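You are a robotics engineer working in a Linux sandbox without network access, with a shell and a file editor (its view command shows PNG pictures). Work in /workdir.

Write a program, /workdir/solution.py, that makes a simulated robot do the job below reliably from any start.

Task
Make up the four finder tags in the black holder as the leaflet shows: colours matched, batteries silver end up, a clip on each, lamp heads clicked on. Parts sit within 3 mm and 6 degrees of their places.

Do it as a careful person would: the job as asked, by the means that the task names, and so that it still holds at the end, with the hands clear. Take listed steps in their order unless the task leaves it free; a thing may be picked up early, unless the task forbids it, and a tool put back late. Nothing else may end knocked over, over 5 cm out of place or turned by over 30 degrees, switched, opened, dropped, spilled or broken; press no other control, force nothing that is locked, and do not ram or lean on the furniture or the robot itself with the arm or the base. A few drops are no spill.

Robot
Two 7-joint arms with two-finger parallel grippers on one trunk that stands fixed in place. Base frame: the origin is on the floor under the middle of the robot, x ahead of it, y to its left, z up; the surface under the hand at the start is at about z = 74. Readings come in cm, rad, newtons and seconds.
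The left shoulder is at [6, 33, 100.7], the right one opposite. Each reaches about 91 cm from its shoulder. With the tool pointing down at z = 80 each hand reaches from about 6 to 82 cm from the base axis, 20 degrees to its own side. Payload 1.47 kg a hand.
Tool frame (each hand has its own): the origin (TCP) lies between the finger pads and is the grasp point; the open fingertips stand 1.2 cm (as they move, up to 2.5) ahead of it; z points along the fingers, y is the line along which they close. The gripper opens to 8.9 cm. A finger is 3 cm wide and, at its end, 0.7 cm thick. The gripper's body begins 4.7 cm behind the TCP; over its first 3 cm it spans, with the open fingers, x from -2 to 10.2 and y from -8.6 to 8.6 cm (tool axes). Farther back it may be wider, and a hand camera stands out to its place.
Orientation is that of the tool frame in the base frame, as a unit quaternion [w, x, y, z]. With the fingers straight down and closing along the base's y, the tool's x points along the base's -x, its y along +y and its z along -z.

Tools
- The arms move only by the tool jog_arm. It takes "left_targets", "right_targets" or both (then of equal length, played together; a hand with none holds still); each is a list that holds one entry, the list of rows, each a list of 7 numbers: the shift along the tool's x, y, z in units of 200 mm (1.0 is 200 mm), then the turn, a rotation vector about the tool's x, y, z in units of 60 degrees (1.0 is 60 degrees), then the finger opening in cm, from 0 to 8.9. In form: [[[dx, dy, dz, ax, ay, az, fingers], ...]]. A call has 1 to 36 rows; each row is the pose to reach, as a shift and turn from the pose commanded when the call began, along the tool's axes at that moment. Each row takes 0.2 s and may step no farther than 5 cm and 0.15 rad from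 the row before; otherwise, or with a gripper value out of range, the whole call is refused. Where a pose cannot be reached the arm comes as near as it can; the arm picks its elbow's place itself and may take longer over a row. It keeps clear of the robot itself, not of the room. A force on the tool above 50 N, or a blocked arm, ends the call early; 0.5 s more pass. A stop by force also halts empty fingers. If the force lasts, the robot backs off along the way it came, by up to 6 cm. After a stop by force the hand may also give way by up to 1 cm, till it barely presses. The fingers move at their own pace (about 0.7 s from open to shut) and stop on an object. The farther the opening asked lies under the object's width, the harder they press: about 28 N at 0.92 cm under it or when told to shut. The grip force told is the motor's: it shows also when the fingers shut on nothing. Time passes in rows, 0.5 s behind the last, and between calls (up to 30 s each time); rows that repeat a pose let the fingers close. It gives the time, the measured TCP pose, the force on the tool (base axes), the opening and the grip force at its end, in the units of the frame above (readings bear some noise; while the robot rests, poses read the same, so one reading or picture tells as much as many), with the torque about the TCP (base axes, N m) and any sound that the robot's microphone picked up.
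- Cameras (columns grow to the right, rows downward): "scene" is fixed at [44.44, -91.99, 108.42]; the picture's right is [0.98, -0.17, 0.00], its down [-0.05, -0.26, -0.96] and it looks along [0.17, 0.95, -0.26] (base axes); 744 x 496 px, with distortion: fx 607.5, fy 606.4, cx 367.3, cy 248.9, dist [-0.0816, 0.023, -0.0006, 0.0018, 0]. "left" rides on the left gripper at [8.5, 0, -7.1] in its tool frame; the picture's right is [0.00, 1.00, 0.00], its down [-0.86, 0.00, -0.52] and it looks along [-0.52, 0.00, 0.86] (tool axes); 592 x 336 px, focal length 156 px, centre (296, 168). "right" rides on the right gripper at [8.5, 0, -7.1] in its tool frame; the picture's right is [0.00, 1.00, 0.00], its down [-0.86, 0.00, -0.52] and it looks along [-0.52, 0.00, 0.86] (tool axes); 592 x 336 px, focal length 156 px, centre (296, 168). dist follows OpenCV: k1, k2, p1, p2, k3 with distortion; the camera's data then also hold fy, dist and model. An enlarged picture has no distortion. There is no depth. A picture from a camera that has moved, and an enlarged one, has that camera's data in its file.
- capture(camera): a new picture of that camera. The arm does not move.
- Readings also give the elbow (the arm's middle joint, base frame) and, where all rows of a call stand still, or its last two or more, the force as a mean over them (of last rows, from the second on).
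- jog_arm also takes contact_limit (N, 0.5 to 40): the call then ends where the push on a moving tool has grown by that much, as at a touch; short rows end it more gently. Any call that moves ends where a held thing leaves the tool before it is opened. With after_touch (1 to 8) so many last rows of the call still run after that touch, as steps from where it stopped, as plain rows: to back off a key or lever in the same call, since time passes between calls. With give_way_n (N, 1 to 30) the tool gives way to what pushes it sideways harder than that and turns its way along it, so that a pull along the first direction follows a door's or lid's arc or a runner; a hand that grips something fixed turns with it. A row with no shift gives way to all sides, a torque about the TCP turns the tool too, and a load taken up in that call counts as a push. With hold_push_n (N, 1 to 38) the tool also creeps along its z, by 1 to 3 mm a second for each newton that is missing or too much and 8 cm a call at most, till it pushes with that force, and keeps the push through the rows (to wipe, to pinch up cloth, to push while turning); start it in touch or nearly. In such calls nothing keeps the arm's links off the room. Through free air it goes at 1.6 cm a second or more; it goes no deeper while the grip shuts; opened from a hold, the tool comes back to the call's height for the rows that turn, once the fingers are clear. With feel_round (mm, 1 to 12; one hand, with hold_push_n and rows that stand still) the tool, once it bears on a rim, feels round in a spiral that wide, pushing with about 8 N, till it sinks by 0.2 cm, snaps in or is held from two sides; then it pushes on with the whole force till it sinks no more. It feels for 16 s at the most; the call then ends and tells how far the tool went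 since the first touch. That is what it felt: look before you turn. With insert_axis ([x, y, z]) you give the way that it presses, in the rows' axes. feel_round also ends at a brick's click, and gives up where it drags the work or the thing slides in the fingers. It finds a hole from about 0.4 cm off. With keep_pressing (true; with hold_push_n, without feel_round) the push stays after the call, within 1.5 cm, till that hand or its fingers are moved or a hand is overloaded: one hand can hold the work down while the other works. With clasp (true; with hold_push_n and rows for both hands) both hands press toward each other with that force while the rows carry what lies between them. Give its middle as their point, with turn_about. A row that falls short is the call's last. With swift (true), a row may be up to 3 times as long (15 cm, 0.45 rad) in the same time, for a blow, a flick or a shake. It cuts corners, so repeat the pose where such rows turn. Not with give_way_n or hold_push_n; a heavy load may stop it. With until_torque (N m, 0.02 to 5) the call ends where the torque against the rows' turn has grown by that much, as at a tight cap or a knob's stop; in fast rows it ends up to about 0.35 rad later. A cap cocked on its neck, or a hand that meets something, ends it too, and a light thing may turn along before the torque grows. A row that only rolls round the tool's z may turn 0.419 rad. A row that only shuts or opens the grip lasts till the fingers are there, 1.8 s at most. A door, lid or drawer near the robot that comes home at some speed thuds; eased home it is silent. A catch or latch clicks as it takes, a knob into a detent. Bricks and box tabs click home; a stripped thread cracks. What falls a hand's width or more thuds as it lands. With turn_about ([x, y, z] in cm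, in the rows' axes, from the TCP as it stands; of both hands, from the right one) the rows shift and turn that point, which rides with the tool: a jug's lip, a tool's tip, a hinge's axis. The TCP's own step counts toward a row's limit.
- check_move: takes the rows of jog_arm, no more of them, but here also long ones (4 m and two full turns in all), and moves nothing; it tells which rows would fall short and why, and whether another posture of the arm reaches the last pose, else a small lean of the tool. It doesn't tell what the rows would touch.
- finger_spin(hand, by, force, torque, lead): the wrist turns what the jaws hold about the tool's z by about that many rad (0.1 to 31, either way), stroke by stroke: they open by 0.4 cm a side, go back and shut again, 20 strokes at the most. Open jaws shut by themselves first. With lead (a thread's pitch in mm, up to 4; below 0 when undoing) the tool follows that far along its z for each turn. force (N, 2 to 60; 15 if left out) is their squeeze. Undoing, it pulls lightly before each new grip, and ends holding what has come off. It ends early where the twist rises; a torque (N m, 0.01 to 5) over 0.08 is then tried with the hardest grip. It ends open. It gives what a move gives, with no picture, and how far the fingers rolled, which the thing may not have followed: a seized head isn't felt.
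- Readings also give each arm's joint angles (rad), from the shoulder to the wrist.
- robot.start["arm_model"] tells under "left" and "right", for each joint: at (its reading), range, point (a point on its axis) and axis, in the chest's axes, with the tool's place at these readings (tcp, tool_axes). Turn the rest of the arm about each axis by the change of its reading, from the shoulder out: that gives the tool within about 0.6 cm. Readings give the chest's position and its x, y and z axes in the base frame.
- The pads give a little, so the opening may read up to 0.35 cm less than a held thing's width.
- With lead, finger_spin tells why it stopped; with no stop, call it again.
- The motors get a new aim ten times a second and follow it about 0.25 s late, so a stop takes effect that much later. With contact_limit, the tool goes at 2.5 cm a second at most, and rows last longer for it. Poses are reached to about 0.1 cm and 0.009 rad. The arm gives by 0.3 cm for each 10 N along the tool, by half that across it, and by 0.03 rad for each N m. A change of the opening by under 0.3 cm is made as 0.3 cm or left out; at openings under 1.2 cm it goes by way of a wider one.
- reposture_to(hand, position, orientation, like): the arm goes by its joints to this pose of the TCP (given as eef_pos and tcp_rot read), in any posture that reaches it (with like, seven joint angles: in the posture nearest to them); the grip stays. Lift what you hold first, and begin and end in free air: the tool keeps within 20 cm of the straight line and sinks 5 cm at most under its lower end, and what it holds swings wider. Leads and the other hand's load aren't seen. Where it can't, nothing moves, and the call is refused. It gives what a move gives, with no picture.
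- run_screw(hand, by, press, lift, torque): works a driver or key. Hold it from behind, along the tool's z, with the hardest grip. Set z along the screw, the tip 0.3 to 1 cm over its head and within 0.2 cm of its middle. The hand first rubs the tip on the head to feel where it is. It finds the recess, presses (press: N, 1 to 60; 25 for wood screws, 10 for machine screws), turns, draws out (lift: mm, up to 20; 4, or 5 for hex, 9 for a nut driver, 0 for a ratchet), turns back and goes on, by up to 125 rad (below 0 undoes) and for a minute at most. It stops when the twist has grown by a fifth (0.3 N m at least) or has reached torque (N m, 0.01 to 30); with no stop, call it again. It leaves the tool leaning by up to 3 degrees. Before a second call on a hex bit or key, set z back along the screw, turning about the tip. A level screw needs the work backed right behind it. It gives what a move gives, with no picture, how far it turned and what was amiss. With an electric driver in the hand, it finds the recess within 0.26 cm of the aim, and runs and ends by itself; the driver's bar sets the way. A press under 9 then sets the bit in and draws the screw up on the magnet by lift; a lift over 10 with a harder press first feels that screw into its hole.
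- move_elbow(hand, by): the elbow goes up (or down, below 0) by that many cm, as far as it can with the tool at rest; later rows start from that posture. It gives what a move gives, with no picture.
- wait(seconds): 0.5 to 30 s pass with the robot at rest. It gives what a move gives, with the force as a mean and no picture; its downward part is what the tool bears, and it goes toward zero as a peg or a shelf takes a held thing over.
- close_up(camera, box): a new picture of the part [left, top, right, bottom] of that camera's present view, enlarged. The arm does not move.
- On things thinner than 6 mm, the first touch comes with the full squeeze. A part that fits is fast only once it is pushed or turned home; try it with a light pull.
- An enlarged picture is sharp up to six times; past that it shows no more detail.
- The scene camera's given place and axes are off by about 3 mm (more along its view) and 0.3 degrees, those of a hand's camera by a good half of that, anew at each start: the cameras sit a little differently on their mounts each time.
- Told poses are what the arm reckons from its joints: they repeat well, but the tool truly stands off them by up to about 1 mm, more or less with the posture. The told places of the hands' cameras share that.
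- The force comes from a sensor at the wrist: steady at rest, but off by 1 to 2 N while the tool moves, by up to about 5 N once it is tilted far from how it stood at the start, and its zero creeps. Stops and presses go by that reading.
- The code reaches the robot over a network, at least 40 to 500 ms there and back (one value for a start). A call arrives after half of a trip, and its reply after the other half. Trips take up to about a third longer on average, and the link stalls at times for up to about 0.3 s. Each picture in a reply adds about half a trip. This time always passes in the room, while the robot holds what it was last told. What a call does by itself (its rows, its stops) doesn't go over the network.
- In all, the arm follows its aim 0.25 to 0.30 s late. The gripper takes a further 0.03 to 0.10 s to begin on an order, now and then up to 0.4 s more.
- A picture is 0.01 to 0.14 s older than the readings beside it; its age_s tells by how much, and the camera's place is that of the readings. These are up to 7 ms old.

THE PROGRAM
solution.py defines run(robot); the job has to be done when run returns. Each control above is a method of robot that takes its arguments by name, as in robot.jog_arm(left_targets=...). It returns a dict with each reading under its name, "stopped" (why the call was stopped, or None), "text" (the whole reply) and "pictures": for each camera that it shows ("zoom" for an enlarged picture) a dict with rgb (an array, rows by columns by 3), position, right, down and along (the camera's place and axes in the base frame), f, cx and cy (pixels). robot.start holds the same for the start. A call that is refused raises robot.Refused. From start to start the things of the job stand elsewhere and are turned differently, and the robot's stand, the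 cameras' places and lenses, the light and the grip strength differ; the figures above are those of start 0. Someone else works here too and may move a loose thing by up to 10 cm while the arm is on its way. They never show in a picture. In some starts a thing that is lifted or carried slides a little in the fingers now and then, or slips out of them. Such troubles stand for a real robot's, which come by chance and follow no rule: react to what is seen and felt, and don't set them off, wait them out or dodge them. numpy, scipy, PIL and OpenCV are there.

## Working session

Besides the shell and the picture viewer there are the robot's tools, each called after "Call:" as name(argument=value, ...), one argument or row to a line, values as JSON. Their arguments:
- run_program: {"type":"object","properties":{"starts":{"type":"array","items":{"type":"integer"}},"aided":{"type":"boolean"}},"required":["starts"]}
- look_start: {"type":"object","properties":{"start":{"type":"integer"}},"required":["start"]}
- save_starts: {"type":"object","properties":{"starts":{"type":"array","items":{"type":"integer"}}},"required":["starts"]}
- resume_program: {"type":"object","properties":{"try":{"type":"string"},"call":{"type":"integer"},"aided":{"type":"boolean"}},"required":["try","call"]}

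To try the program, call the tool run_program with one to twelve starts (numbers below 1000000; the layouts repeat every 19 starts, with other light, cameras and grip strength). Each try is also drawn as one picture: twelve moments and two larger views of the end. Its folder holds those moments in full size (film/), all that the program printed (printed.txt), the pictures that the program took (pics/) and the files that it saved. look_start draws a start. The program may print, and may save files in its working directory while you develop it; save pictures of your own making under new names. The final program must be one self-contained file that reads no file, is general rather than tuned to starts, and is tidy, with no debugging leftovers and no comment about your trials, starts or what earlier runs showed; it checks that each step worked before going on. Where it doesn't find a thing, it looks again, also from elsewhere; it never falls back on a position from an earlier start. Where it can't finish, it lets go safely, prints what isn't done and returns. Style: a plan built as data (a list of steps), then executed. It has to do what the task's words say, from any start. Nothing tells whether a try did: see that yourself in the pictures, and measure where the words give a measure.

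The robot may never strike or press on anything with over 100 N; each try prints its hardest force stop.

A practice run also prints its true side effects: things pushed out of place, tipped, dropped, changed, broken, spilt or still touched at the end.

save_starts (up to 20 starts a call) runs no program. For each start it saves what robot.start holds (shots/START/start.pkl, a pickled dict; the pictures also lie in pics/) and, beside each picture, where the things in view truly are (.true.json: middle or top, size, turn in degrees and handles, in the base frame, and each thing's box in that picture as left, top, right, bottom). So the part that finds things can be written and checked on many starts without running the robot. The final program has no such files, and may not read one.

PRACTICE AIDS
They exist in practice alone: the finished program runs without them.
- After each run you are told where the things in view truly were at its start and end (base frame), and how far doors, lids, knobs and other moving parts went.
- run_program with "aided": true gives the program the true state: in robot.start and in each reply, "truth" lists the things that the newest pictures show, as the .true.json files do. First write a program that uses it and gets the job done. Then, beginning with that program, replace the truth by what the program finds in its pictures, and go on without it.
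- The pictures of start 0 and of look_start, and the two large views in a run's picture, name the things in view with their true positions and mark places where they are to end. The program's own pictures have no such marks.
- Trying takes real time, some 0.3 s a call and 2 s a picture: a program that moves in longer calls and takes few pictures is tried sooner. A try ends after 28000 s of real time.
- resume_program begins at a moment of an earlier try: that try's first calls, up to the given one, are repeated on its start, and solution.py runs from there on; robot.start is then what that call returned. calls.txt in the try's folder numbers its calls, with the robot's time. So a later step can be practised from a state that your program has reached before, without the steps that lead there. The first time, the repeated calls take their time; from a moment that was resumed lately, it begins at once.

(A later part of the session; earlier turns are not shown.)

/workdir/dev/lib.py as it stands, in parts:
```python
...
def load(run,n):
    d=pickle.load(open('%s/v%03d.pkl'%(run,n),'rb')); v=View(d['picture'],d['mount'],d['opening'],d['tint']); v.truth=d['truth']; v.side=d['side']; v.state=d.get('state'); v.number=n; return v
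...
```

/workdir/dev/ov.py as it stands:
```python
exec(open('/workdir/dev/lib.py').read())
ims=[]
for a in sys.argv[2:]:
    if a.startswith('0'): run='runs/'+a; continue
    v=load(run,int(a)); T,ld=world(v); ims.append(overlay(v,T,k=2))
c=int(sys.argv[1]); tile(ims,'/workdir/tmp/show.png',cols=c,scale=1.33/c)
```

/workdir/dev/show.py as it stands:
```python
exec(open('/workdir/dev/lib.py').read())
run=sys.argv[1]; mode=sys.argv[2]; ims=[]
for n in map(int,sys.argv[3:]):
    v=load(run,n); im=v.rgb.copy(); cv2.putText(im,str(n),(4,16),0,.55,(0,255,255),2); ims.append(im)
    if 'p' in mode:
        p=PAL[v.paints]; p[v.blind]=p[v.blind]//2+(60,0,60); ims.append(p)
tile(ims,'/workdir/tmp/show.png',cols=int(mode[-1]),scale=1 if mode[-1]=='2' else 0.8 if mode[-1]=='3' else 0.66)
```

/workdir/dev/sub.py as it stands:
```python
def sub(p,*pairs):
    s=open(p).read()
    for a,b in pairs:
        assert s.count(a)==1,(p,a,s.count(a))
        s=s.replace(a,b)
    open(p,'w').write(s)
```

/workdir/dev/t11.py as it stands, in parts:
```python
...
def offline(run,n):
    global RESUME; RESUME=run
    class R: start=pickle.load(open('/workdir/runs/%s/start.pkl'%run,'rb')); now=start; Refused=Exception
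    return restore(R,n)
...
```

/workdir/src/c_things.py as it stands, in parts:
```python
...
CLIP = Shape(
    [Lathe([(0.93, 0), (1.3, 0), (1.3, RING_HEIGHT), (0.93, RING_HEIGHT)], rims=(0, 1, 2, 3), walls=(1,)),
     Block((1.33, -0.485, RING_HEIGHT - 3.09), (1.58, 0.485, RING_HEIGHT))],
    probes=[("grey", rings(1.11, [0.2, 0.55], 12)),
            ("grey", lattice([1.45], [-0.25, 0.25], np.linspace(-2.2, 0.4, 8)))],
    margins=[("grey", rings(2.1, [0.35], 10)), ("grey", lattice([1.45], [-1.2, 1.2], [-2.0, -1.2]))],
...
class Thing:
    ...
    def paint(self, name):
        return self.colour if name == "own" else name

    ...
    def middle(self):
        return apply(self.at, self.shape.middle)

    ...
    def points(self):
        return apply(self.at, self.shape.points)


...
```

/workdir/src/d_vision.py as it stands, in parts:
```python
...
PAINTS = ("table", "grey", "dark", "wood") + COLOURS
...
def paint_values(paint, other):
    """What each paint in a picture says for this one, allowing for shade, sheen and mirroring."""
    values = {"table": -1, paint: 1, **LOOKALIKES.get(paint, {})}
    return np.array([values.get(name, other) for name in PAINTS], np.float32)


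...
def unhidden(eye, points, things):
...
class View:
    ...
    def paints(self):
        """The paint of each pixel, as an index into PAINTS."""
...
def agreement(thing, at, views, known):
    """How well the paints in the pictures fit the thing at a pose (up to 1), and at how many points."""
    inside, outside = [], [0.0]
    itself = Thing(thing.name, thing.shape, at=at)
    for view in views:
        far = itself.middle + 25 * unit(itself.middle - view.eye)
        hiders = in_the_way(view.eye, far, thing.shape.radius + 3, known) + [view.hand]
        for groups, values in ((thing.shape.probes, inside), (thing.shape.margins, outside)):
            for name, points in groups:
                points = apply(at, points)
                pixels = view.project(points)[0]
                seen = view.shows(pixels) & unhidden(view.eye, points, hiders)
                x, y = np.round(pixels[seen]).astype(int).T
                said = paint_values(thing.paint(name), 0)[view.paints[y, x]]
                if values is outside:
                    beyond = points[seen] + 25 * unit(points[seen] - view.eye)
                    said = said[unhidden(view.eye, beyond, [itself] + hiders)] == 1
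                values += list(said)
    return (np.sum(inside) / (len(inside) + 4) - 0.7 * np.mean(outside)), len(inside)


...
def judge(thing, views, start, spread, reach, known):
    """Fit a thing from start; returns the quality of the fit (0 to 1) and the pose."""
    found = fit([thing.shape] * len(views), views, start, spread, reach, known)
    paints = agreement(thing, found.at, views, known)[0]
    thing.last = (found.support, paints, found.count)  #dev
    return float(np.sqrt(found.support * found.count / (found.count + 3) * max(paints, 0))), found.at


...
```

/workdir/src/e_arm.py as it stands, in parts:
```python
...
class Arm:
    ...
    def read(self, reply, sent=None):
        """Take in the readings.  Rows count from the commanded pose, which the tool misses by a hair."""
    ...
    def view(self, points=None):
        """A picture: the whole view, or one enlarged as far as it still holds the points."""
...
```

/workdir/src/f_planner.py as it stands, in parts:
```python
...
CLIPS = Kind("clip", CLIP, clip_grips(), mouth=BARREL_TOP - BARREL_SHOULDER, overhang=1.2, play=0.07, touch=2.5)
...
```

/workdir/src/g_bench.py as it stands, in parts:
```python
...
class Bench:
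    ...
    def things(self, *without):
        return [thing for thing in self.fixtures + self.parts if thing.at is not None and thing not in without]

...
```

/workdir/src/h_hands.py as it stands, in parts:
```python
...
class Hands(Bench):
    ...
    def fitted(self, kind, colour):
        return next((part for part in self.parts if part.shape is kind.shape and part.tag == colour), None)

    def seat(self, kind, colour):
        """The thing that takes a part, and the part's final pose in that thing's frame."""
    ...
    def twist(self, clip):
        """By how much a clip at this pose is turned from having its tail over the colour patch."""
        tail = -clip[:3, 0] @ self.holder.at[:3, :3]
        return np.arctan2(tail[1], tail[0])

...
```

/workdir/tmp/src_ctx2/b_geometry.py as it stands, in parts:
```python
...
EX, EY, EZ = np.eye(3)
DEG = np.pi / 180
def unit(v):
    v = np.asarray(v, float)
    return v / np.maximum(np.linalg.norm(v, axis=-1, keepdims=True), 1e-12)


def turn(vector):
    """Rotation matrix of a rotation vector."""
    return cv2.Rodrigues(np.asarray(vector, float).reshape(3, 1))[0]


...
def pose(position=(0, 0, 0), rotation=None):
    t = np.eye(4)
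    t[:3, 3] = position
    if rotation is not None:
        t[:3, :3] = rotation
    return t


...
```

View /workdir/tmp/show.png

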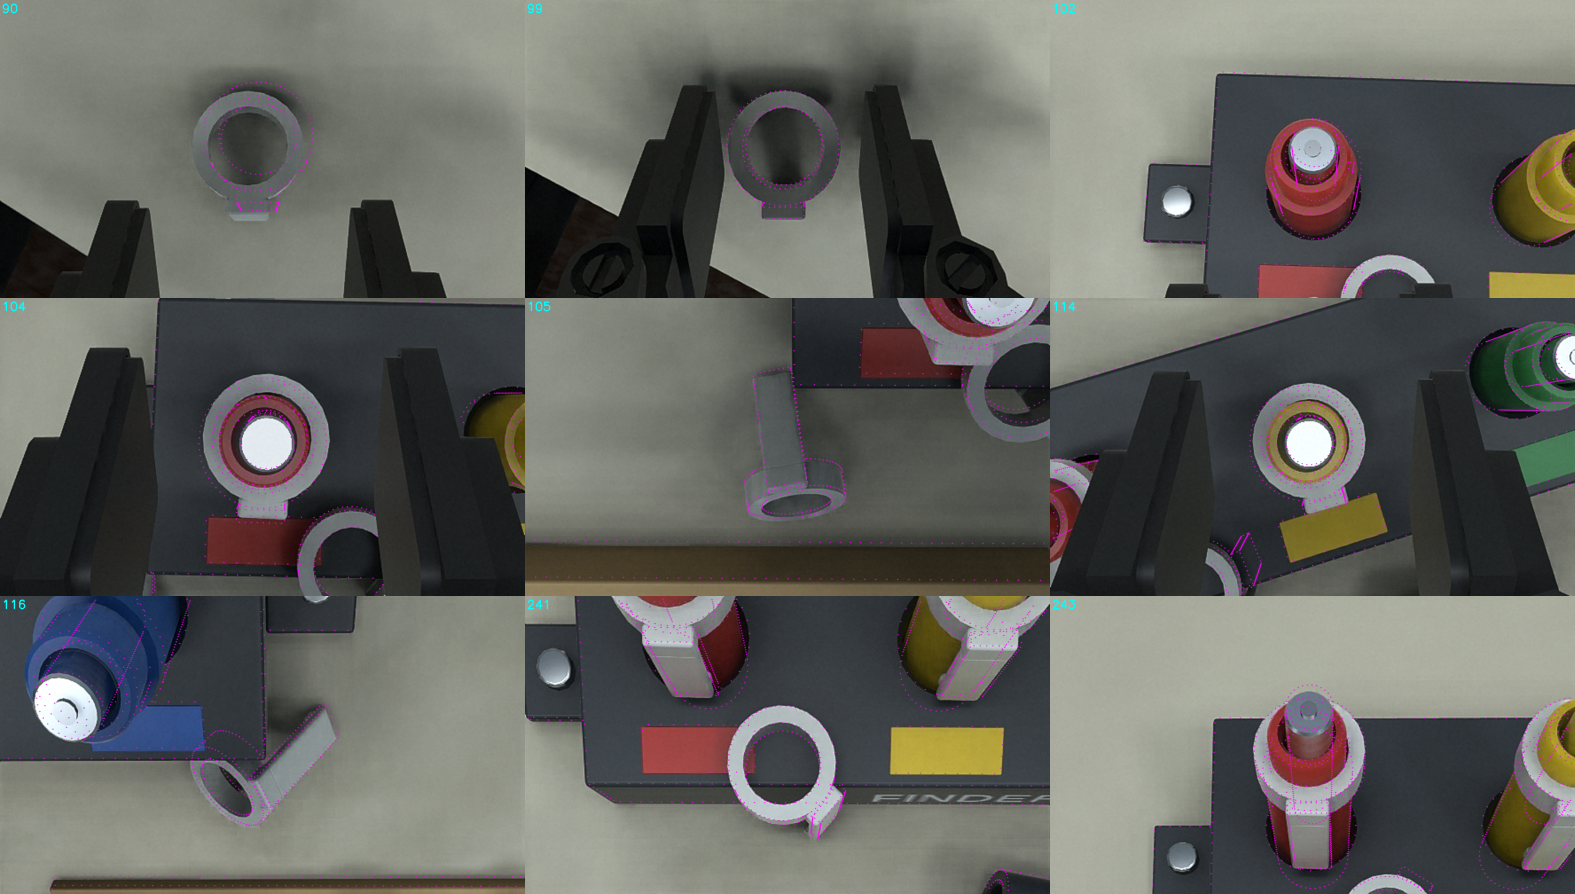

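```bash
cd /workdir && cat dev/t11.py; cat > dev/t15.py <<'E'
exec(open('/workdir/dev/t11.py').read())
run='015_start9'
for n in (243,253):
    job=offline(run,n); v=load('runs/'+run,n)
    part=job.fitted(CLIPS,'red'); base,place=job.seat(CLIPS,'red'); home=base.at@place; part.at=home
    for a in range(-36,37,12):
        q,at=judge(part,[v],home@pose(rotation=turn(EZ*a*DEG)),(0.15,0.15,0.2,0.03,0.03,0.2),0.2,job.things(part))
        print(n,a,round(q,2),np.round(part.last,2),round(job.twist(at)/DEG,1))
E
python dev/t15.py; python dev/show.py runs/015_start9 p2 243 241
```

```text
exec(open('/workdir/dev/lib.py').read())
def offline(run,n):
    global RESUME; RESUME=run
    class R: start=pickle.load(open('/workdir/runs/%s/start.pkl'%run,'rb')); now=start; Refused=Exception
    return restore(R,n)
if __name__=='__main__':
  for run,n,col in (('011_start8',118,'blue'),('011_start12',141,None)):
    job=offline(run,n); part,at,width=job.load
    for colour in [col] if col else COLOURS:
        goals=spun(CLIP,job.release_pose(CLIPS,colour)); tools=goals@inverse(at); ter=job.setting_terrain(part,colour)
        q,c=job.arm.chain.solve(tools+pose(3*EZ)-np.eye(4))
        print(run,colour,slant_cost(tools),c,q.round(2),ter.cost(tools,hand_points(round(width+.8,1))),ter.cost(tools,hand_points(round(width,1))),tools[0,:3,2].round(2))Traceback (most recent call last):
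  File "/workdir/dev/t15.py", line 1, in <module>
    exec(open('/workdir/dev/t11.py').read())
    ~~~~^^^^^^^^^^^^^^^^^^^^^^^^^^^^^^^^^^^^
  File "<string>", line 10, in <module>
AttributeError: 'Job' object has no attribute 'setting_terrain'
```

View /workdir/tmp/show.png

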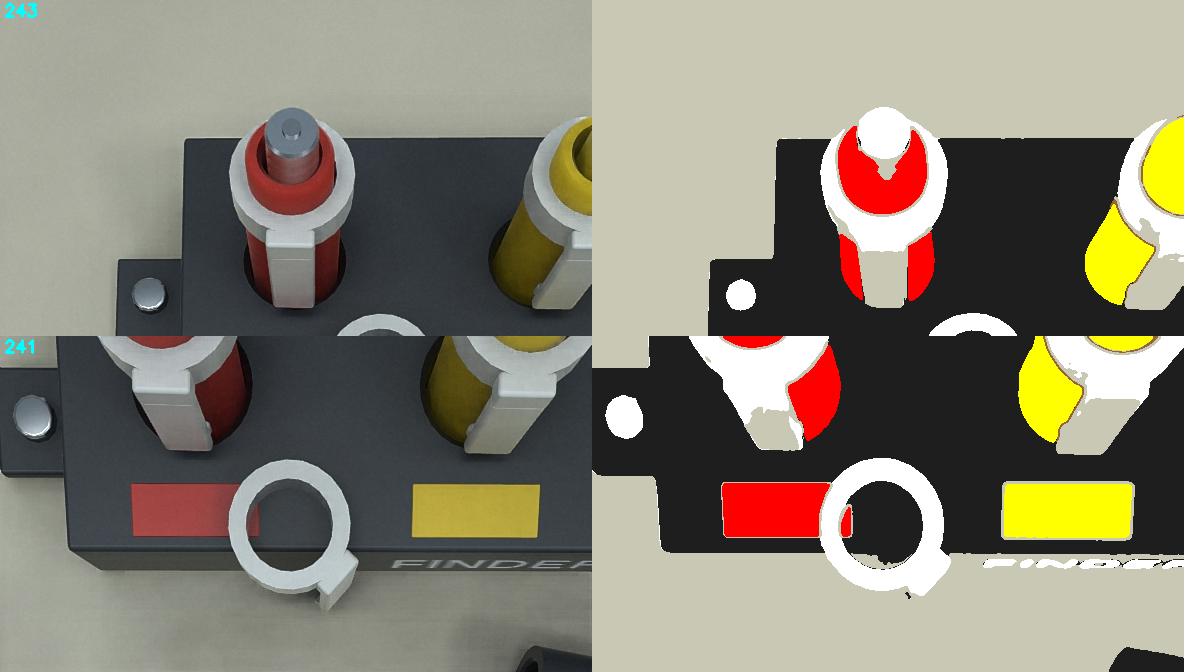

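```bash
cd /workdir && cat dev/t5.py dev/t3.py dev/t13.py; ls shots tmp | head -80; ls runs
```

```text
exec(open('dev/lib.py').read())
DEV['echo']=False
SH={'holder':HOLDER,'rack':RACK,'pegs':PEG_BOARD,'batt':BATTERY,'barrel':BARREL,'head':HEAD,'clip':CLIP}
def job_of(s):
    class R: start=pickle.load(open('runs/007_start%d/start.pkl'%s,'rb'))
    j=Job(R); W,bare,clutter=pickle.load(open('tmp/w%d.pkl'%s,'rb'))
    for t,w in zip(j.fixtures,W): t.at=w[2]
    for n,c,a in W[3:]: next(p for p in j.parts if p.shape is SH[n] and p.at is None and p.colour==c).at=a
    j.ground=Ground(j.holder); j.ground.bare,j.ground.clutter=bare,clutter; j.arm=j.arms[0]
    return j
if __name__=='__main__':
  for s in map(int,sys.argv[1:]):
    j=job_of(s)
    for kind in (BARRELS,BATTERIES,CLIPS,HEADS):
        o=[]; t0=time.time()
        for patient in(True,False):
            for c in COLOURS:
                for k in range(4):
                    if j.fitted(kind,c): break
                    try: m,fits=j.choose(kind,c,patient)
                    except Later: break
                    except Trouble as e: o.append('XX '+c); break
                    j.arm=m.arm; g=m.grip.part
                    o.append('%s%s %s %.1f a%d t%d%s'%('' if fits else 'ASIDE '+m.part.name+' ',c[0],m.arm.side[0],m.cost,np.degrees(np.arctan2(g[0,2],-g[2,2])),np.degrees(np.arccos(-m.tool[2,2])),'' if m.slack>.5 else ' tight'))
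                    if fits: b,p=j.seat(kind,c); m.part.at=b.at@p; m.part.tag=c
                    else: m.part.at=m.goals[best_setting(m.arm,g,m.grip.width,m.goals,j.terrain(m.part))[1]]; m.part.asides+=1
        print(s,kind.name[:4],' | '.join(o),'%.0fs'%(time.time()-t0),flush=True)
exec(open('dev/t1.py').read().split("if __name__")[0])
def world(s):
    r='runs/007_start%d'%s; hx,hy,truth=pickle.load(open(r+'/station.pkl','rb')); t0=time.time()
    V=[load(r,n) for n in (0,4,6,10,11,12)]
    for side,v0 in(('left',V[1]),('right',V[4])):
        tint=v0.tint_at(np.array([hx,hy,74])+lattice(np.arange(-20,5,.5),np.arange(-20,22,.5),[0]))
        for v in V:
            if v.side==side: v.tint=tint
    known=[Thing('holder',HOLDER,at=pose((hx,hy,74))),Thing('rack',RACK,at=pose((hx-11,hy+14.5,74))),Thing('pegs',PEG_BOARD,at=pose((hx-11,hy-14.5,74)))]
    for t in known: t.at=judge(t,V,t.at,ON_TABLE,.3,[])[1]
    for y in ROW_PLACES: known.append(Thing('batt',BATTERY,at=known[1].at@pose((0,y,RACK_FLOOR))))
    g=Ground(known[0]); g.chart(V,known); low,high=np.array((hx-29,hy-32,74)),np.array((hx+14,hy+46,74))
    for n,sh,cols in(('barrel',BARREL,COLOURS),('head',HEAD,COLOURS),('clip',CLIP,[None])):
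        o=[]
        for c in cols:
            t=Thing(n,sh,c); sp=spots_of(t,V,low,high,g,known); need=1 if c else 4; R=[]
            for p in sp[:2*need+6]:
                R.append(pin_down(t,V,p,74,known))
                if sum(q>.68 for q,_ in R)>=need: break
            R.sort(key=lambda a:-a[0])
            for i,(q,at) in enumerate(R):
                t=Thing(n,sh,c,at); k=check(t,truth); o.append('%.2f'%q+(' '+k if ('BAD' in k or 'NONE' in k) and i<need else '')+('' if i<need else 'x'))
                if i<need: known.append(t)
        print('  ',s,n,' | '.join(o),'%.1fs'%(time.time()-t0))
    g.chart(V,known)
    pickle.dump(([(t.name,t.colour,t.at) for t in known],g.bare,g.clutter),open('tmp/w%d.pkl'%s,'wb'))
    return g
ims=[]
for s in map(int,sys.argv[1:]):
    g=world(s); im=cv2.applyColorMap((g.clutter*11).astype(np.uint8),cv2.COLORMAP_JET)[...,::-1].copy(); im[g.bare]=200; ims.append(np.ascontiguousarray(im.transpose(1,0,2)[::-1,::-1]))
tile(ims,'tmp/a%s.png'%sys.argv[1],5,.25)
# planner on dropped parts: every rest, random place and heading
exec(open('dev/t5.py').read().split("if __name__")[0])
rng=np.random.default_rng(int(sys.argv[1]))
def sim(j,kind,c):
    o=[]
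    for k in range(5):
        try: m,fits=j.choose(kind,c,False)
        except (Trouble,Hopeless) as e: o.append('XX'); break
        j.arm=m.arm; g=m.grip.part
        o.append('%s%s %.1f a%d t%d s%d'%('' if fits else 'ASIDE '+m.part.name[-4:]+' ',m.arm.side[0],m.cost,np.degrees(np.arctan2(g[0,2],-g[2,2])),np.degrees(np.arccos(np.clip(-m.tool[2,2],-1,1))),np.degrees(np.arcsin(np.clip(g[1,0],-1,1))) if kind is CLIPS else 0))
        if fits: break
        m.part.at=m.goals[best_setting(m.arm,g,m.grip.width,m.goals,j.terrain(m.part))[1]]; m.part.asides+=1; m.part.at[2,3]-=m.part.points[:,2].min()-j.ground.level
    return ', '.join(o)
for kind in (BARRELS,BATTERIES,CLIPS,HEADS):
    rests=RESTS[kind.shape]+([resting(HEAD,EZ)] if kind is HEADS else [])
    for r,rest in enumerate(rests):
        out=[]
        for rep in range(2):
            j=job_of(int(rng.choice([2,4,5,6,8]))); c=COLOURS[rng.integers(4)]; j.survey=lambda s:None
            for k in (BARRELS,BATTERIES,CLIPS,HEADS):
                for cc in COLOURS:
                    if k is kind and cc==c: continue
                    p=next((p for p in j.parts if p.shape is k.shape and not p.tag and p.colour in (None,cc)),None)
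                    b,pl=j.seat(k,cc); p.at=b.at@pl; p.tag=cc
                if k is kind: break
            p=next(p for p in j.parts if p.shape is kind.shape and not p.tag); p.at=None
            while True:
                s=apply(j.holder.at,(rng.uniform(-25,2),rng.uniform(-30,30),0)); at=shifted(pose(rotation=turn(EZ*rng.uniform(0,7)))@rest,s)
                P=apply(at,p.shape.points)
                if j.ground.bare[j.ground.cells(P)].all() and not cv2.dilate(j.ground.raster(j.things()),disc(1,CELL))[j.ground.cells(P)].any(): break
            at[2,3]+=j.ground.level-P[:,2].min(); p.at=at; t0=time.time(); out.append(sim(j,kind,c)+' (%.0fs)'%(time.time()-t0))
        print(kind.name,r,' | '.join(out),flush=True)
shots:
0
1
10
11
12
13
14
15
16
17
18
2
3
4
5
6
7
8
9

tmp:
a.png
a.txt
a0.png
a5.png
b.png
b.txt
c.png
f_b.png
f_c.png
f_h.png
m.py
m0.png
m1.png
m2.png
o1
o1.txt
o2
o2.txt
p1.pkl
p2.pkl
s0.png
s1.png
s9.png
show.png
src_ctx2
t.py
w0.pkl
w1.pkl
w2.pkl
w3.pkl
w4.pkl
w5.pkl
w6.pkl
w7.pkl
w8.pkl
w9.pkl
002_start0
003_start13
004_start13
005_start13
006_start1
006_start11
006_start17
006_start9
007_start0
007_start1
007_start2
007_start3
007_start4
007_start5
007_start6
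007_start7
007_start8
007_start9
008_start5
008_start8
009_start5
010_start5
011_start12
011_start3
011_start4
011_start8
012_start12
013_start3
014_start3
015_start1
015_start9
```

```bash
cd /workdir && cp -r src tmp/src_ctx3 && python - <<'E'
s=open('dev/t11.py').read().split("if __name__")[0]; open('dev/t11.py','w').write(s)
exec(open('dev/sub.py').read())
sub('src/d_vision.py',
("""                said = paint_values(thing.paint(name), 0)[view.paints[y, x]]
                if values is outside:
                    beyond = points[seen] + 25 * unit(points[seen] - view.eye)
                    said = said[unhidden(view.eye, beyond, [itself] + hiders)] == 1
""","""                paints, beyond = view.paints[y, x], points[seen] + 25 * unit(points[seen] - view.eye)
                said = paint_values(thing.paint(name), 0)[paints]
                if values is outside:
                    said = said[unhidden(view.eye, beyond, [itself] + hiders)] == 1
                elif name in ("grey", "silver"):
                    said[(paints == PAINTS.index("table")) & ~unhidden(view.eye, beyond, hiders)] = 0.7
"""),
('''    """How well the paints in the pictures fit the thing at a pose (up to 1), and at how many points."""
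''','''    """How well the paints in the pictures fit the thing at a pose (up to 1), and at how many points.

    Pale parts mirror the table, so its paint speaks for them where the table itself can't show.
    """
'''))
E
cat > dev/t15.py <<'E'
exec(open('/workdir/dev/t11.py').read())
run='015_start9'
for n in (243,248,253,263):
    job=offline(run,n); v=load('runs/'+run,n)
    part=job.fitted(CLIPS,'red'); base,place=job.seat(CLIPS,'red'); home=base.at@place; part.at=home; o=[]
    for a in range(-36,37,12):
        q,at=judge(part,[v],home@pose(rotation=turn(EZ*a*DEG)),(0.15,0.15,0.2,0.03,0.03,0.2),0.2,job.things(part))
        o.append('%.2f(%.2f %.2f) %.0f'%(q,part.last[0],part.last[1],job.twist(at)/DEG))
    print(n,' | '.join(o))
for n in (13,16):
    job=offline(run,n); v=load('runs/'+run,n)
    print(n,[(np.round(p.middle[:2]).tolist(),np.round(agreement(p,p.at,[v],job.things(p)),2).tolist()) for p in job.parts if p.shape is CLIP and p.at is not None])
E
python dev/t15.py; awk '/view 282$/,/view 300 /' runs/015_start9/log.txt >/dev/null; grep -n 'verify\|TROUBLE\|HOPELESS' runs/015_start9/log.txt | grep -v 'no way' | tail -32 | cut -c1-120
```

```text
243 0.61(0.67 0.56) -36 | 0.62(0.64 0.60) -25 | 0.65(0.67 0.63) -17 | 0.79(0.83 0.77) -0 | 0.79(0.82 0.77) -0 | 0.64(0.66 0.63) 20 | 0.57(0.68 0.48) 34
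248 0.55(0.58 0.52) -35 | 0.55(0.65 0.47) -17 | 0.55(0.65 0.47) -17 | 0.57(0.71 0.47) -2 | 0.57(0.68 0.48) 2 | 0.64(0.62 0.67) 21 | 0.82(0.81 0.85) 36
253 0.59(0.67 0.52) -33 | 0.59(0.67 0.52) -33 | 0.64(0.67 0.63) -17 | 0.80(0.84 0.77) 2 | 0.79(0.84 0.76) 2 | 0.64(0.66 0.62) 20 | 0.57(0.67 0.50) 37
263 0.61(0.66 0.58) -41 | 0.60(0.67 0.54) -34 | 0.64(0.67 0.63) -17 | 0.78(0.82 0.75) 0 | 0.78(0.82 0.75) 0 | 0.64(0.66 0.63) 20 | 0.57(0.67 0.50) 35
13 [([58.0, -11.0], [0.0, 0.0]), ([56.0, 13.0], [-0.65, 13.0]), ([40.0, -2.0], [0.75, 40.0]), ([59.0, 8.0], [0.69, 28.0])]
16 [([58.0, -11.0], [0.0, 0.0]), ([56.0, 13.0], [-0.53, 13.0]), ([40.0, -2.0], [0.8, 40.0]), ([59.0, 8.0], [0.66, 28.0])]
2137:verify red lamp head 0.722 [-0.024 -0.063 0.033] 
2151:verify red lamp head 0.648 [-0.035 -0.056 0.025] 
2165:verify red lamp head 0.716 [-0.036 -0.071 0.029] 
2179:verify red lamp head 0.705 [-0.042 -0.051 0.023] 
2193:verify red lamp head 0.698 [-0.017 -0.066 0.051] 
2207:verify red lamp head 0.605 [-0.034 -0.059 0.022] 
2221:verify red lamp head 0.676 [-0.038 -0.040 0.042] 
2235:verify red lamp head 0.700 [-0.027 -0.055 0.029] 
2249:verify red lamp head 0.706 [-0.011 -0.057 0.024] 
2263:verify red lamp head 0.735 [-0.026 -0.082 -0.008] 
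2277:verify red lamp head 0.726 [-0.052 -0.065 0.035] 
2290:HOPELESS a step went wrong too often
2338:verify yellow lamp head 0.651 [0.081 -0.024 0.075] 
2351:verify yellow lamp head 0.655 [-0.033 -0.040 0.050] 
2352:HOPELESS the green tag is not ready for its lamp head
2353:HOPELESS the blue tag is not ready for its lamp head
2358:verify clip 0.794 [-0.061 -0.098 0.065] 3.659
2363:TROUBLE the clip does not lie as it did
2365:verify clip 0.000 [0.049 0.054 0.015] -36.181
2370:verify clip 0.519 [0.017 -0.005 0.699] 6.359
2372:TROUBLE the clip does not sit in the red tag
2633:HOPELESS a step went wrong too often
2648:verify clip 0.685 [-0.001 -0.106 -0.163] 36.533
2653:TROUBLE the clip does not lie as it did
2655:verify clip 0.000 [0.014 0.060 -0.054] -36.873
2662:verify clip 0.662 [0.021 -0.111 -0.089] 36.621
2667:TROUBLE the clip does not lie as it did
2669:verify clip 0.000 [0.013 0.061 -0.035] -30.065
2676:verify clip 0.540 [0.029 -0.123 1.748] 37.130
2677:HOPELESS the clip does not sit in the yellow tag
2876:HOPELESS a step went wrong too often
3091:HOPELESS a step went wrong too often
```

```bash
cd /workdir && sed -n 2122,2152p runs/015_start9/log.txt | cut -c1-210; python dev/ov.py 3 015_start9 13 16 $(awk 'NR<=2137 && /view/{v=$2} END{print v}' runs/015_start9/log.txt) $(awk 'NR<=2358 && /view/{v=$2} END{print v}' runs/015_start9/log.txt) $(awk 'NR<=2363 && /view/{v=$2} END{print v}' runs/015_start9/log.txt) $(awk 'NR<=2365 && /view/{v=$2} END{print v}' runs/015_start9/log.txt)
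```

```text
   view 563 f 594
verify red lamp head 0.692 [-0.026 -0.057 0.017] 
   #1465 jog l 2  t 2460.900 [62.19, 10.29, 87.79] w 0.000 g 22.100 F [-0.2, 1.3, 0.4] q [0.49, 0.54, -0.13, 1.56, 0.08, 1.04, -0.18]  
   #1466 jog l 11 {'contact_limit': 3} t 2462.900 [62.24, 10.3, 87.11] w 0.000 g 21.600 F [0.4, 0.9, 1.1] q [0.48, 0.55, -0.13, 1.57, 0.08, 1.02, -0.18] stopped in row 7 (left hand): the force on the tool chang
   #1467 jog l 7 {'contact_limit': 9} t 2464.700 [62.29, 10.22, 87.13] w 0.000 g 21.800 F [-0.1, 1.2, 1.6] q [0.48, 0.55, -0.13, 1.58, 0.08, 1.01, -0.18] stopped in row 6 (left hand): the force on the tool chan
   #1468 jog l 2  t 2465.800 [62.23, 10.3, 87.1] w 0.000 g 22.300 F [0.2, 0.8, 3.9] q [0.48, 0.55, -0.12, 1.57, 0.08, 1.02, -0.18]  
   #1469 jog l 2  t 2466.900 [62.18, 10.31, 87.1] w 0.000 g 22.300 F [0.2, 1.0, 4.8] q [0.48, 0.55, -0.12, 1.57, 0.08, 1.02, -0.18]  
   #1470 jog l 2  t 2467.900 [62.31, 10.28, 87.08] w 0.000 g 21.600 F [0.0, 1.1, 7.4] q [0.48, 0.55, -0.12, 1.57, 0.08, 1.02, -0.18]  
   #1471 jog l 2  t 2469.000 [62.35, 10.25, 87.07] w 0.000 g 22.200 F [-0.2, 1.1, 9.6] q [0.48, 0.55, -0.12, 1.57, 0.08, 1.02, -0.18]  
   #1472 jog l 2  t 2470.000 [62.35, 10.25, 87.07] w 0.000 g 21.900 F [-0.1, 1.0, 9.6] q [0.48, 0.55, -0.12, 1.57, 0.08, 1.02, -0.18]  
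   #1473 jog l 2  t 2471.100 [62.4, 10.24, 87.09] w 0.000 g 21.900 F [-0.7, 1.1, 12.0] q [0.48, 0.55, -0.12, 1.57, 0.08, 1.01, -0.18]  
   #1474 jog l 2  t 2472.100 [62.43, 10.19, 87.09] w 0.000 g 21.900 F [-1.0, 1.1, 14.4] q [0.48, 0.55, -0.12, 1.57, 0.08, 1.01, -0.18]  
   #1475 jog l 2  t 2473.200 [62.49, 10.21, 87.06] w 0.000 g 22.300 F [-1.3, 1.3, 16.8] q [0.48, 0.55, -0.12, 1.57, 0.08, 1.01, -0.18]  
   #1476 jog l 6  t 2475.100 [62.29, 10.32, 89.88] w 0.000 g 22.000 F [0.2, 1.0, 0.5] q [0.48, 0.52, -0.12, 1.53, 0.07, 1.09, -0.18]  
   view 564 f 599
verify red lamp head 0.722 [-0.024 -0.063 0.033] 
   #1478 jog l 2  t 2476.500 [62.11, 10.22, 87.88] w 0.000 g 22.100 F [0.0, 1.2, 0.5] q [0.48, 0.54, -0.12, 1.56, 0.07, 1.04, -0.18]  
   #1479 jog l 11 {'contact_limit': 3} t 2478.800 [62.18, 10.21, 87.13] w 0.000 g 21.600 F [-0.5, 1.0, 1.1] q [0.48, 0.55, -0.12, 1.57, 0.07, 1.03, -0.19] stopped in row 9 (left hand): the force on the tool cha
   #1480 jog l 7 {'contact_limit': 9} t 2480.700 [62.22, 10.21, 87.14] w 0.000 g 21.900 F [-0.4, 1.1, 1.0] q [0.48, 0.55, -0.11, 1.58, 0.07, 1.01, -0.18] stopped in row 6 (left hand): the force on the tool chan
   #1481 jog l 2  t 2481.700 [62.21, 10.2, 87.12] w 0.000 g 21.600 F [-0.2, 1.2, 3.1] q [0.48, 0.55, -0.11, 1.57, 0.07, 1.03, -0.18]  
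   #1482 jog l 2  t 2482.800 [62.19, 10.14, 87.1] w 0.000 g 22.000 F [-0.3, 1.2, 4.4] q [0.48, 0.55, -0.11, 1.57, 0.07, 1.03, -0.18]  
   #1483 jog l 2  t 2483.800 [62.2, 10.14, 87.09] w 0.000 g 21.900 F [-0.1, 1.4, 4.5] q [0.48, 0.55, -0.11, 1.57, 0.07, 1.03, -0.18]  
   #1484 jog l 2  t 2484.800 [62.18, 10.16, 87.09] w 0.000 g 21.900 F [0.0, 1.4, 5.8] q [0.48, 0.55, -0.11, 1.57, 0.07, 1.02, -0.18]  
   #1485 jog l 2  t 2485.900 [62.25, 10.09, 87.1] w 0.000 g 22.000 F [0.0, 1.4, 8.4] q [0.48, 0.55, -0.11, 1.57, 0.07, 1.02, -0.18]  
   #1486 jog l 2  t 2486.900 [62.32, 10.09, 87.06] w 0.000 g 22.800 F [-0.6, 1.6, 10.6] q [0.48, 0.56, -0.11, 1.57, 0.07, 1.02, -0.18]  
   #1487 jog l 2  t 2488.000 [62.42, 10.08, 87.1] w 0.000 g 22.200 F [-0.9, 1.7, 12.3] q [0.48, 0.56, -0.11, 1.56, 0.07, 1.02, -0.18]  
   #1488 jog l 2  t 2489.000 [62.43, 10.08, 87.1] w 0.000 g 22.300 F [-0.8, 1.6, 14.7] q [0.48, 0.56, -0.11, 1.56, 0.07, 1.02, -0.18]  
   #1489 jog l 6  t 2490.900 [62.19, 10.17, 89.99] w 0.000 g 22.100 F [0.3, 1.0, 0.7] q [0.47, 0.52, -0.11, 1.52, 0.06, 1.1, -0.18]  
   view 565 f 601
verify red lamp head 0.648 [-0.035 -0.056 0.025] 
   #1491 jog l 2  t 2492.400 [62.15, 10.16, 87.83] w 0.000 g 21.800 F [0.5, 1.1, 0.3] q [0.47, 0.55, -0.11, 1.56, 0.06, 1.05, -0.17]  
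```

View /workdir/tmp/show.png

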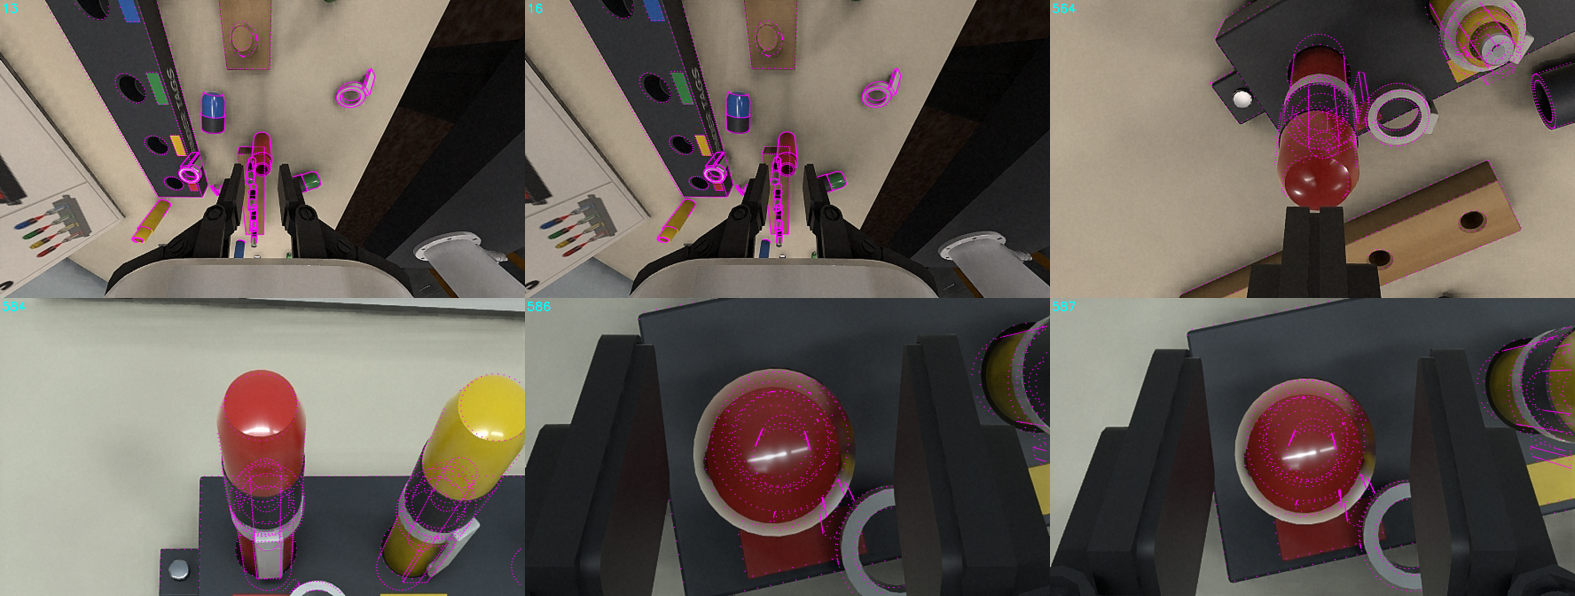

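```bash
cd /workdir && n=$(grep -n 'MOVE red red lamp' runs/015_start9/log.txt | head -1 | cut -d: -f1); sed -n "$((n+22)),$((n+52))p" runs/015_start9/log.txt | sed 's/q \[[^]]*\]//' | cut -c1-330; n=$(grep -n 'MOVE yellow yellow lamp' runs/015_start9/log.txt | head -1 | cut -d: -f1); sed -n "$((n+26)),$((n+44))p" runs/015_start9/log.txt | sed 's/q \[[^]]*\]//' | cut -c1-230; grep -c snap runs/0{11,12,13,14}*/log.txt
```

```text
base red barrel 0.854 53.000 [0.045 -0.005 -0.025] [0.233 0.459]
  setting 1.472 16
   #1405 jog l 4  t 2383.200 [61.12, 8.69, 86.04] w 2.520 g 22.200 F [0.1, 0.8, 0.2]   
   #1406 jog l 7 {'contact_limit': 4} t 2385.300 [61.23, 8.63, 84.63] w 2.520 g 22.600 F [0.7, 1.3, 0.0]   
   view 559 f 531
load red lamp head 0.738 104.700 [-0.002 -0.001 0.002] [0.004 -0.005 0.013] true-est(tool) [0.107 -0.027 -0.033] tilt 1 vs 0.7
base red barrel 0.929 1.432 [0.016 -0.237 0.000] [0.229 0.464]
   #1408 jog l 2  t 2386.800 [61.23, 8.64, 84.64] w 2.520 g 21.700 F [0.7, 1.3, 0.1]   
   #1409 jog l 1  t 2387.600 [61.23, 8.64, 84.64] w 2.520 g 22.400 F [0.7, 1.2, -0.2]   
   #1410 jog l 1  t 2388.400 [61.29, 8.54, 84.53] w 2.520 g 22.200 F [0.4, 1.3, 0.3]   
   #1411 jog l 1  t 2389.300 [61.22, 8.62, 84.65] w 2.520 g 22.100 F [0.3, 0.9, -0.3]   
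   #1412 jog l 1  t 2390.100 [61.23, 8.62, 84.65] w 2.520 g 22.500 F [0.4, 1.1, -0.1]   
  start error (0, 0) [0.007 0.027 1.074] 0.336
   #1413 jog l 15 {'contact_limit': 4} t 2393.500 [61.31, 8.61, 83.66] w 2.520 g 21.800 F [0.5, 1.3, 1.6]  stopped in row 14 (left hand): the force on the tool changed by as much as was asked; the commanded pose now lies on the row's line, as far along as the tool got stopped in row 14 (left hand): the force on the tool changed 
  short [0.044 -0.049 0.084]
   #1414 jog l 7 {'contact_limit': 9} t 2395.200 [61.36, 8.59, 83.62] w 2.520 g 22.600 F [0.1, 1.3, 1.8]  stopped in row 5 (left hand): the force on the tool changed by as much as was asked; the commanded pose now lies on the row's line, as far along as the tool got stopped in row 5 (left hand): the force on the tool changed by 
   #1415 jog l 2  t 2396.200 [61.36, 8.63, 83.61] w 2.520 g 21.800 F [-0.6, 1.1, 4.5]   
   #1416 jog l 2  t 2397.300 [61.34, 8.61, 83.58] w 2.520 g 23.000 F [-1.1, 1.1, 6.2]   
   #1417 jog l 2  t 2398.400 [61.29, 8.62, 83.56] w 2.520 g 22.600 F [-0.4, 1.3, 7.0]   
   #1418 jog l 2  t 2399.500 [61.33, 8.61, 83.56] w 2.520 g 22.800 F [-0.7, 1.2, 7.6]   
   #1419 jog l 2  t 2400.500 [61.3, 8.61, 83.55] w 2.520 g 22.500 F [-0.7, 0.9, 10.5]   
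   #1420 jog l 2  t 2401.600 [61.29, 8.6, 83.54] w 2.520 g 22.500 F [-0.8, 0.9, 12.1]   
   #1421 jog l 2  t 2402.600 [61.29, 8.6, 83.54] w 2.520 g 22.600 F [-0.6, 0.9, 12.1]   
   #1422 jog l 2  t 2403.700 [61.3, 8.59, 83.53] w 2.520 g 22.600 F [-1.1, 1.2, 13.7]   
  short after press -0.046 False
   #1423 jog l 2  t 2405.800 [61.26, 8.59, 83.58] w 3.400 g 0.100 F [0.3, 1.3, 0.5]   heard: snap
   #1424 jog l 6  t 2407.700 [61.26, 8.69, 88.44] w 3.400 g 0.200 F [0.4, 1.2, 0.1]   
   view 560 f 609
verify red lamp head 0.619 [0.060 -0.060 0.063] 
   #1426 jog l 20  t 2412.800 [62.24, 10.14, 87.91] w 0.000 g 21.600 F [0.0, 1.1, 0.5]   
   #1427 jog l 11 {'contact_limit': 3} t 2415.100 [62.28, 10.15, 87.12] w 0.000 g 21.400 F [-0.2, 1.4, 1.1]  stopped in row 8 (left hand): the force on the tool changed by as much as was asked; the commanded pose now lies on the row's line, as far along as the tool got stopped in row 8 (left hand): the force on the tool changed 
   #1637 jog r 8 {'contact_limit': 4} t 2681.600 [60.2, 4.6, 84.42] w 2.560 g 25.600 F [-0.6, -1.4, -0.3]   
   view 581 f 500
load yellow lamp head 0.849 137.216 [-0.010 -0.001 0.005] [-0.003 -0.024 -0.024] true-est(tool) [0.048 -0.080 -0.028] tilt 0 vs 0.0
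base yellow barrel 0.902 8.081 [-0.003 0.006 0.000] [0.176 0.220]
   #1639 jog r 2  t 2683.100 [60.2, 4.6, 84.44] w 2.560 g 25.600 F [-0.6, -1.5, -0.4]   
  start error (0, 0) [0.018 -0.010 1.106] 0.464
   #1640 jog r 15 {'contact_limit': 4} t 2686.800 [60.19, 4.66, 83.35] w 2.560 g 26.400 F [-1.2, -1.5, 0.4]  stopped in row 15 (right hand): the force on the tool changed by as much as was asked; the commanded pose now lies on the
  short [-0.006 0.050 0.016]
   #1641 jog r 7 {'contact_limit': 9} t 2688.600 [60.22, 4.63, 83.33] w 2.560 g 26.400 F [-0.8, -1.2, 1.2]  stopped in row 6 (right hand): the force on the tool changed by as much as was asked; the commanded pose now lies on the r
   #1642 jog r 2  t 2689.700 [60.23, 4.61, 83.31] w 2.560 g 25.600 F [-0.5, -1.2, 3.7]   
   #1643 jog r 2  t 2690.700 [60.22, 4.62, 83.3] w 2.560 g 26.000 F [-0.4, -1.3, 4.4]   
   #1644 jog r 2  t 2691.800 [60.24, 4.65, 83.29] w 2.560 g 26.400 F [-0.7, -1.7, 5.8]   
   #1645 jog r 2  t 2692.800 [60.24, 4.65, 83.29] w 2.560 g 25.900 F [-0.7, -1.6, 5.7]   
   #1646 jog r 2  t 2693.800 [60.29, 4.67, 83.28] w 2.560 g 26.100 F [-1.2, -1.8, 7.4]   
   #1647 jog r 2  t 2694.900 [60.33, 4.69, 83.28] w 2.560 g 26.000 F [-1.7, -2.0, 8.5]   
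   #1648 jog r 2  t 2695.900 [60.35, 4.72, 83.28] w 2.560 g 25.400 F [-2.6, -2.4, 10.2]   
   #1649 jog r 2  t 2697.000 [60.35, 4.74, 83.26] w 2.560 g 25.600 F [-2.4, -2.3, 12.2]   
  short after press -0.074 False
   #1650 jog r 2  t 2699.100 [60.3, 4.73, 83.31] w 3.400 g 0.000 F [-0.9, -1.4, -0.2]   
runs/011_start12/log.txt:4
runs/011_start3/log.txt:4
runs/011_start4/log.txt:0
runs/011_start8/log.txt:4
runs/012_start12/log.txt:0
runs/013_start3/log.txt:0
runs/014_start3/log.txt:0
```

```bash
cd /workdir && grep -n -A22 'def press' tmp/src_ctx2/*.py | cut -d- -f3- | cut -c1-150 | head -40; grep -B3 -A1 snap runs/011_start3/log.txt | sed 's/q \[[^]]*\]//' | cut -c1-170 | head -24
```

```text
tmp/src_ctx2/h_job.py:260:    def press(self, axis):
        """Push in ever harder steps till a head snaps home; returns whether it was heard to."""
        arm, start = self.arm, self.arm.tool
        arm.follow(arm.line([shifted(start, -1.2 * axis)], 0.2), contact_limit=9)
        for _ in range(8):
            if "snap" in arm.text or arm.force @ axis > 28 or gap(arm.tool, start)[0] > 0.8:
                break
            arm.follow([shifted(arm.tool, -0.2 * axis)] * 2)
        return "snap" in arm.text

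    def verify(self, kind, colour):
        part = self.fitted(kind, colour)
        base, place = self.seat(kind, colour)
        part.at = base.at @ place
        view = self.arm.view(box_round(part.middle, part.shape.radius + 1))
        quality, at = judge(part, [view], part.at, (0.15, 0.15, 0.5, 0.03, 0.03, 0.2), 0.2, self.things(part))
        note("verify", part.name, quality, np.array(part.last), at[:3, 3] - part.at[:3, 3], turn_vector(at[:3, :3] @ part.at[:3, :3].T) / DEG)  #dev
        note("   truth", [t for t in DEV["truth"] or () if np.hypot(*(t["centre"] - part.at[:3, 3])[:2]) < 1.2 and t["name"].endswith(kind.name)])  #d

    # ---- the steps

    def recover(self):
        """After trouble: free the hand, and learn how things lie now."""
   #621 jog r 2  t 1081.400 [56.26, -3.02, 83.47] w 2.510 g 23.800 F [0.2, -0.4, 7.4]   
   #622 jog r 2  t 1082.500 [56.28, -3.01, 83.46] w 2.510 g 24.500 F [-1.0, -1.1, 10.7]   
   #623 jog r 2  t 1083.600 [56.3, -3.02, 83.4] w 2.510 g 24.500 F [-2.0, -1.3, 14.1]   
   #624 jog r 2  t 1084.600 [56.28, -3.06, 83.34] w 2.510 g 24.500 F [-3.1, -1.3, 16.6]   heard: snap
   #625 jog r 2  t 1086.700 [56.2, -3.09, 83.35] w 3.320 g 0.000 F [0.7, 0.5, -0.3]   
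--
   #677 jog r 2  t 1197.400 [57.01, -19.33, 83.4] w 2.510 g 23.700 F [0.7, 0.9, 6.5]   
   #678 jog r 2  t 1198.500 [57.02, -19.34, 83.38] w 2.510 g 23.900 F [0.8, 0.9, 8.9]   
   #679 jog r 2  t 1199.600 [57.08, -19.3, 83.36] w 2.510 g 23.100 F [0.4, 0.8, 12.0]   
   #680 jog r 2  t 1200.600 [57.09, -19.32, 83.26] w 2.510 g 23.800 F [-0.4, 0.5, 15.0]   heard: snap
   #681 jog r 2  t 1202.700 [57.03, -19.34, 83.3] w 3.320 g 0.000 F [0.8, 0.9, -0.1]   
--
   #707 jog l 2  t 1244.500 [55.26, -11.34, 83.79] w 2.510 g 23.600 F [-1.7, -0.5, 7.6]   
   #708 jog l 2  t 1245.500 [55.26, -11.34, 83.78] w 2.510 g 23.000 F [-2.0, -0.3, 10.2]   
   #709 jog l 2  t 1246.600 [55.31, -11.35, 83.75] w 2.510 g 22.900 F [-2.0, 0.0, 12.4]   
   #710 jog l 2  t 1247.600 [55.34, -11.38, 83.66] w 2.510 g 22.600 F [-2.3, 0.1, 14.0]   heard: snap
   #711 jog l 2  t 1249.500 [55.39, -11.39, 83.67] w 3.410 g 0.000 F [-2.0, -0.2, -0.9]   
--
   #759 jog l 2  t 1334.200 [55.3, -23.14, 83.17] w 2.510 g 23.000 F [-3.0, -1.8, 10.0]   
   #760 jog l 2  t 1335.200 [55.33, -23.19, 83.15] w 2.510 g 23.000 F [-3.4, -1.3, 11.9]   
   #761 jog l 2  t 1336.300 [55.3, -23.2, 83.14] w 2.510 g 23.400 F [-3.5, -1.1, 13.8]   
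   #762 jog l 2  t 1337.400 [55.33, -23.23, 83.0] w 2.510 g 23.300 F [-4.1, -0.5, 15.7]   heard: snap
   #763 jog l 2  t 1339.500 [55.31, -23.21, 83.04] w 3.320 g 0.200 F [-1.5, -1.8, -0.6]   
```

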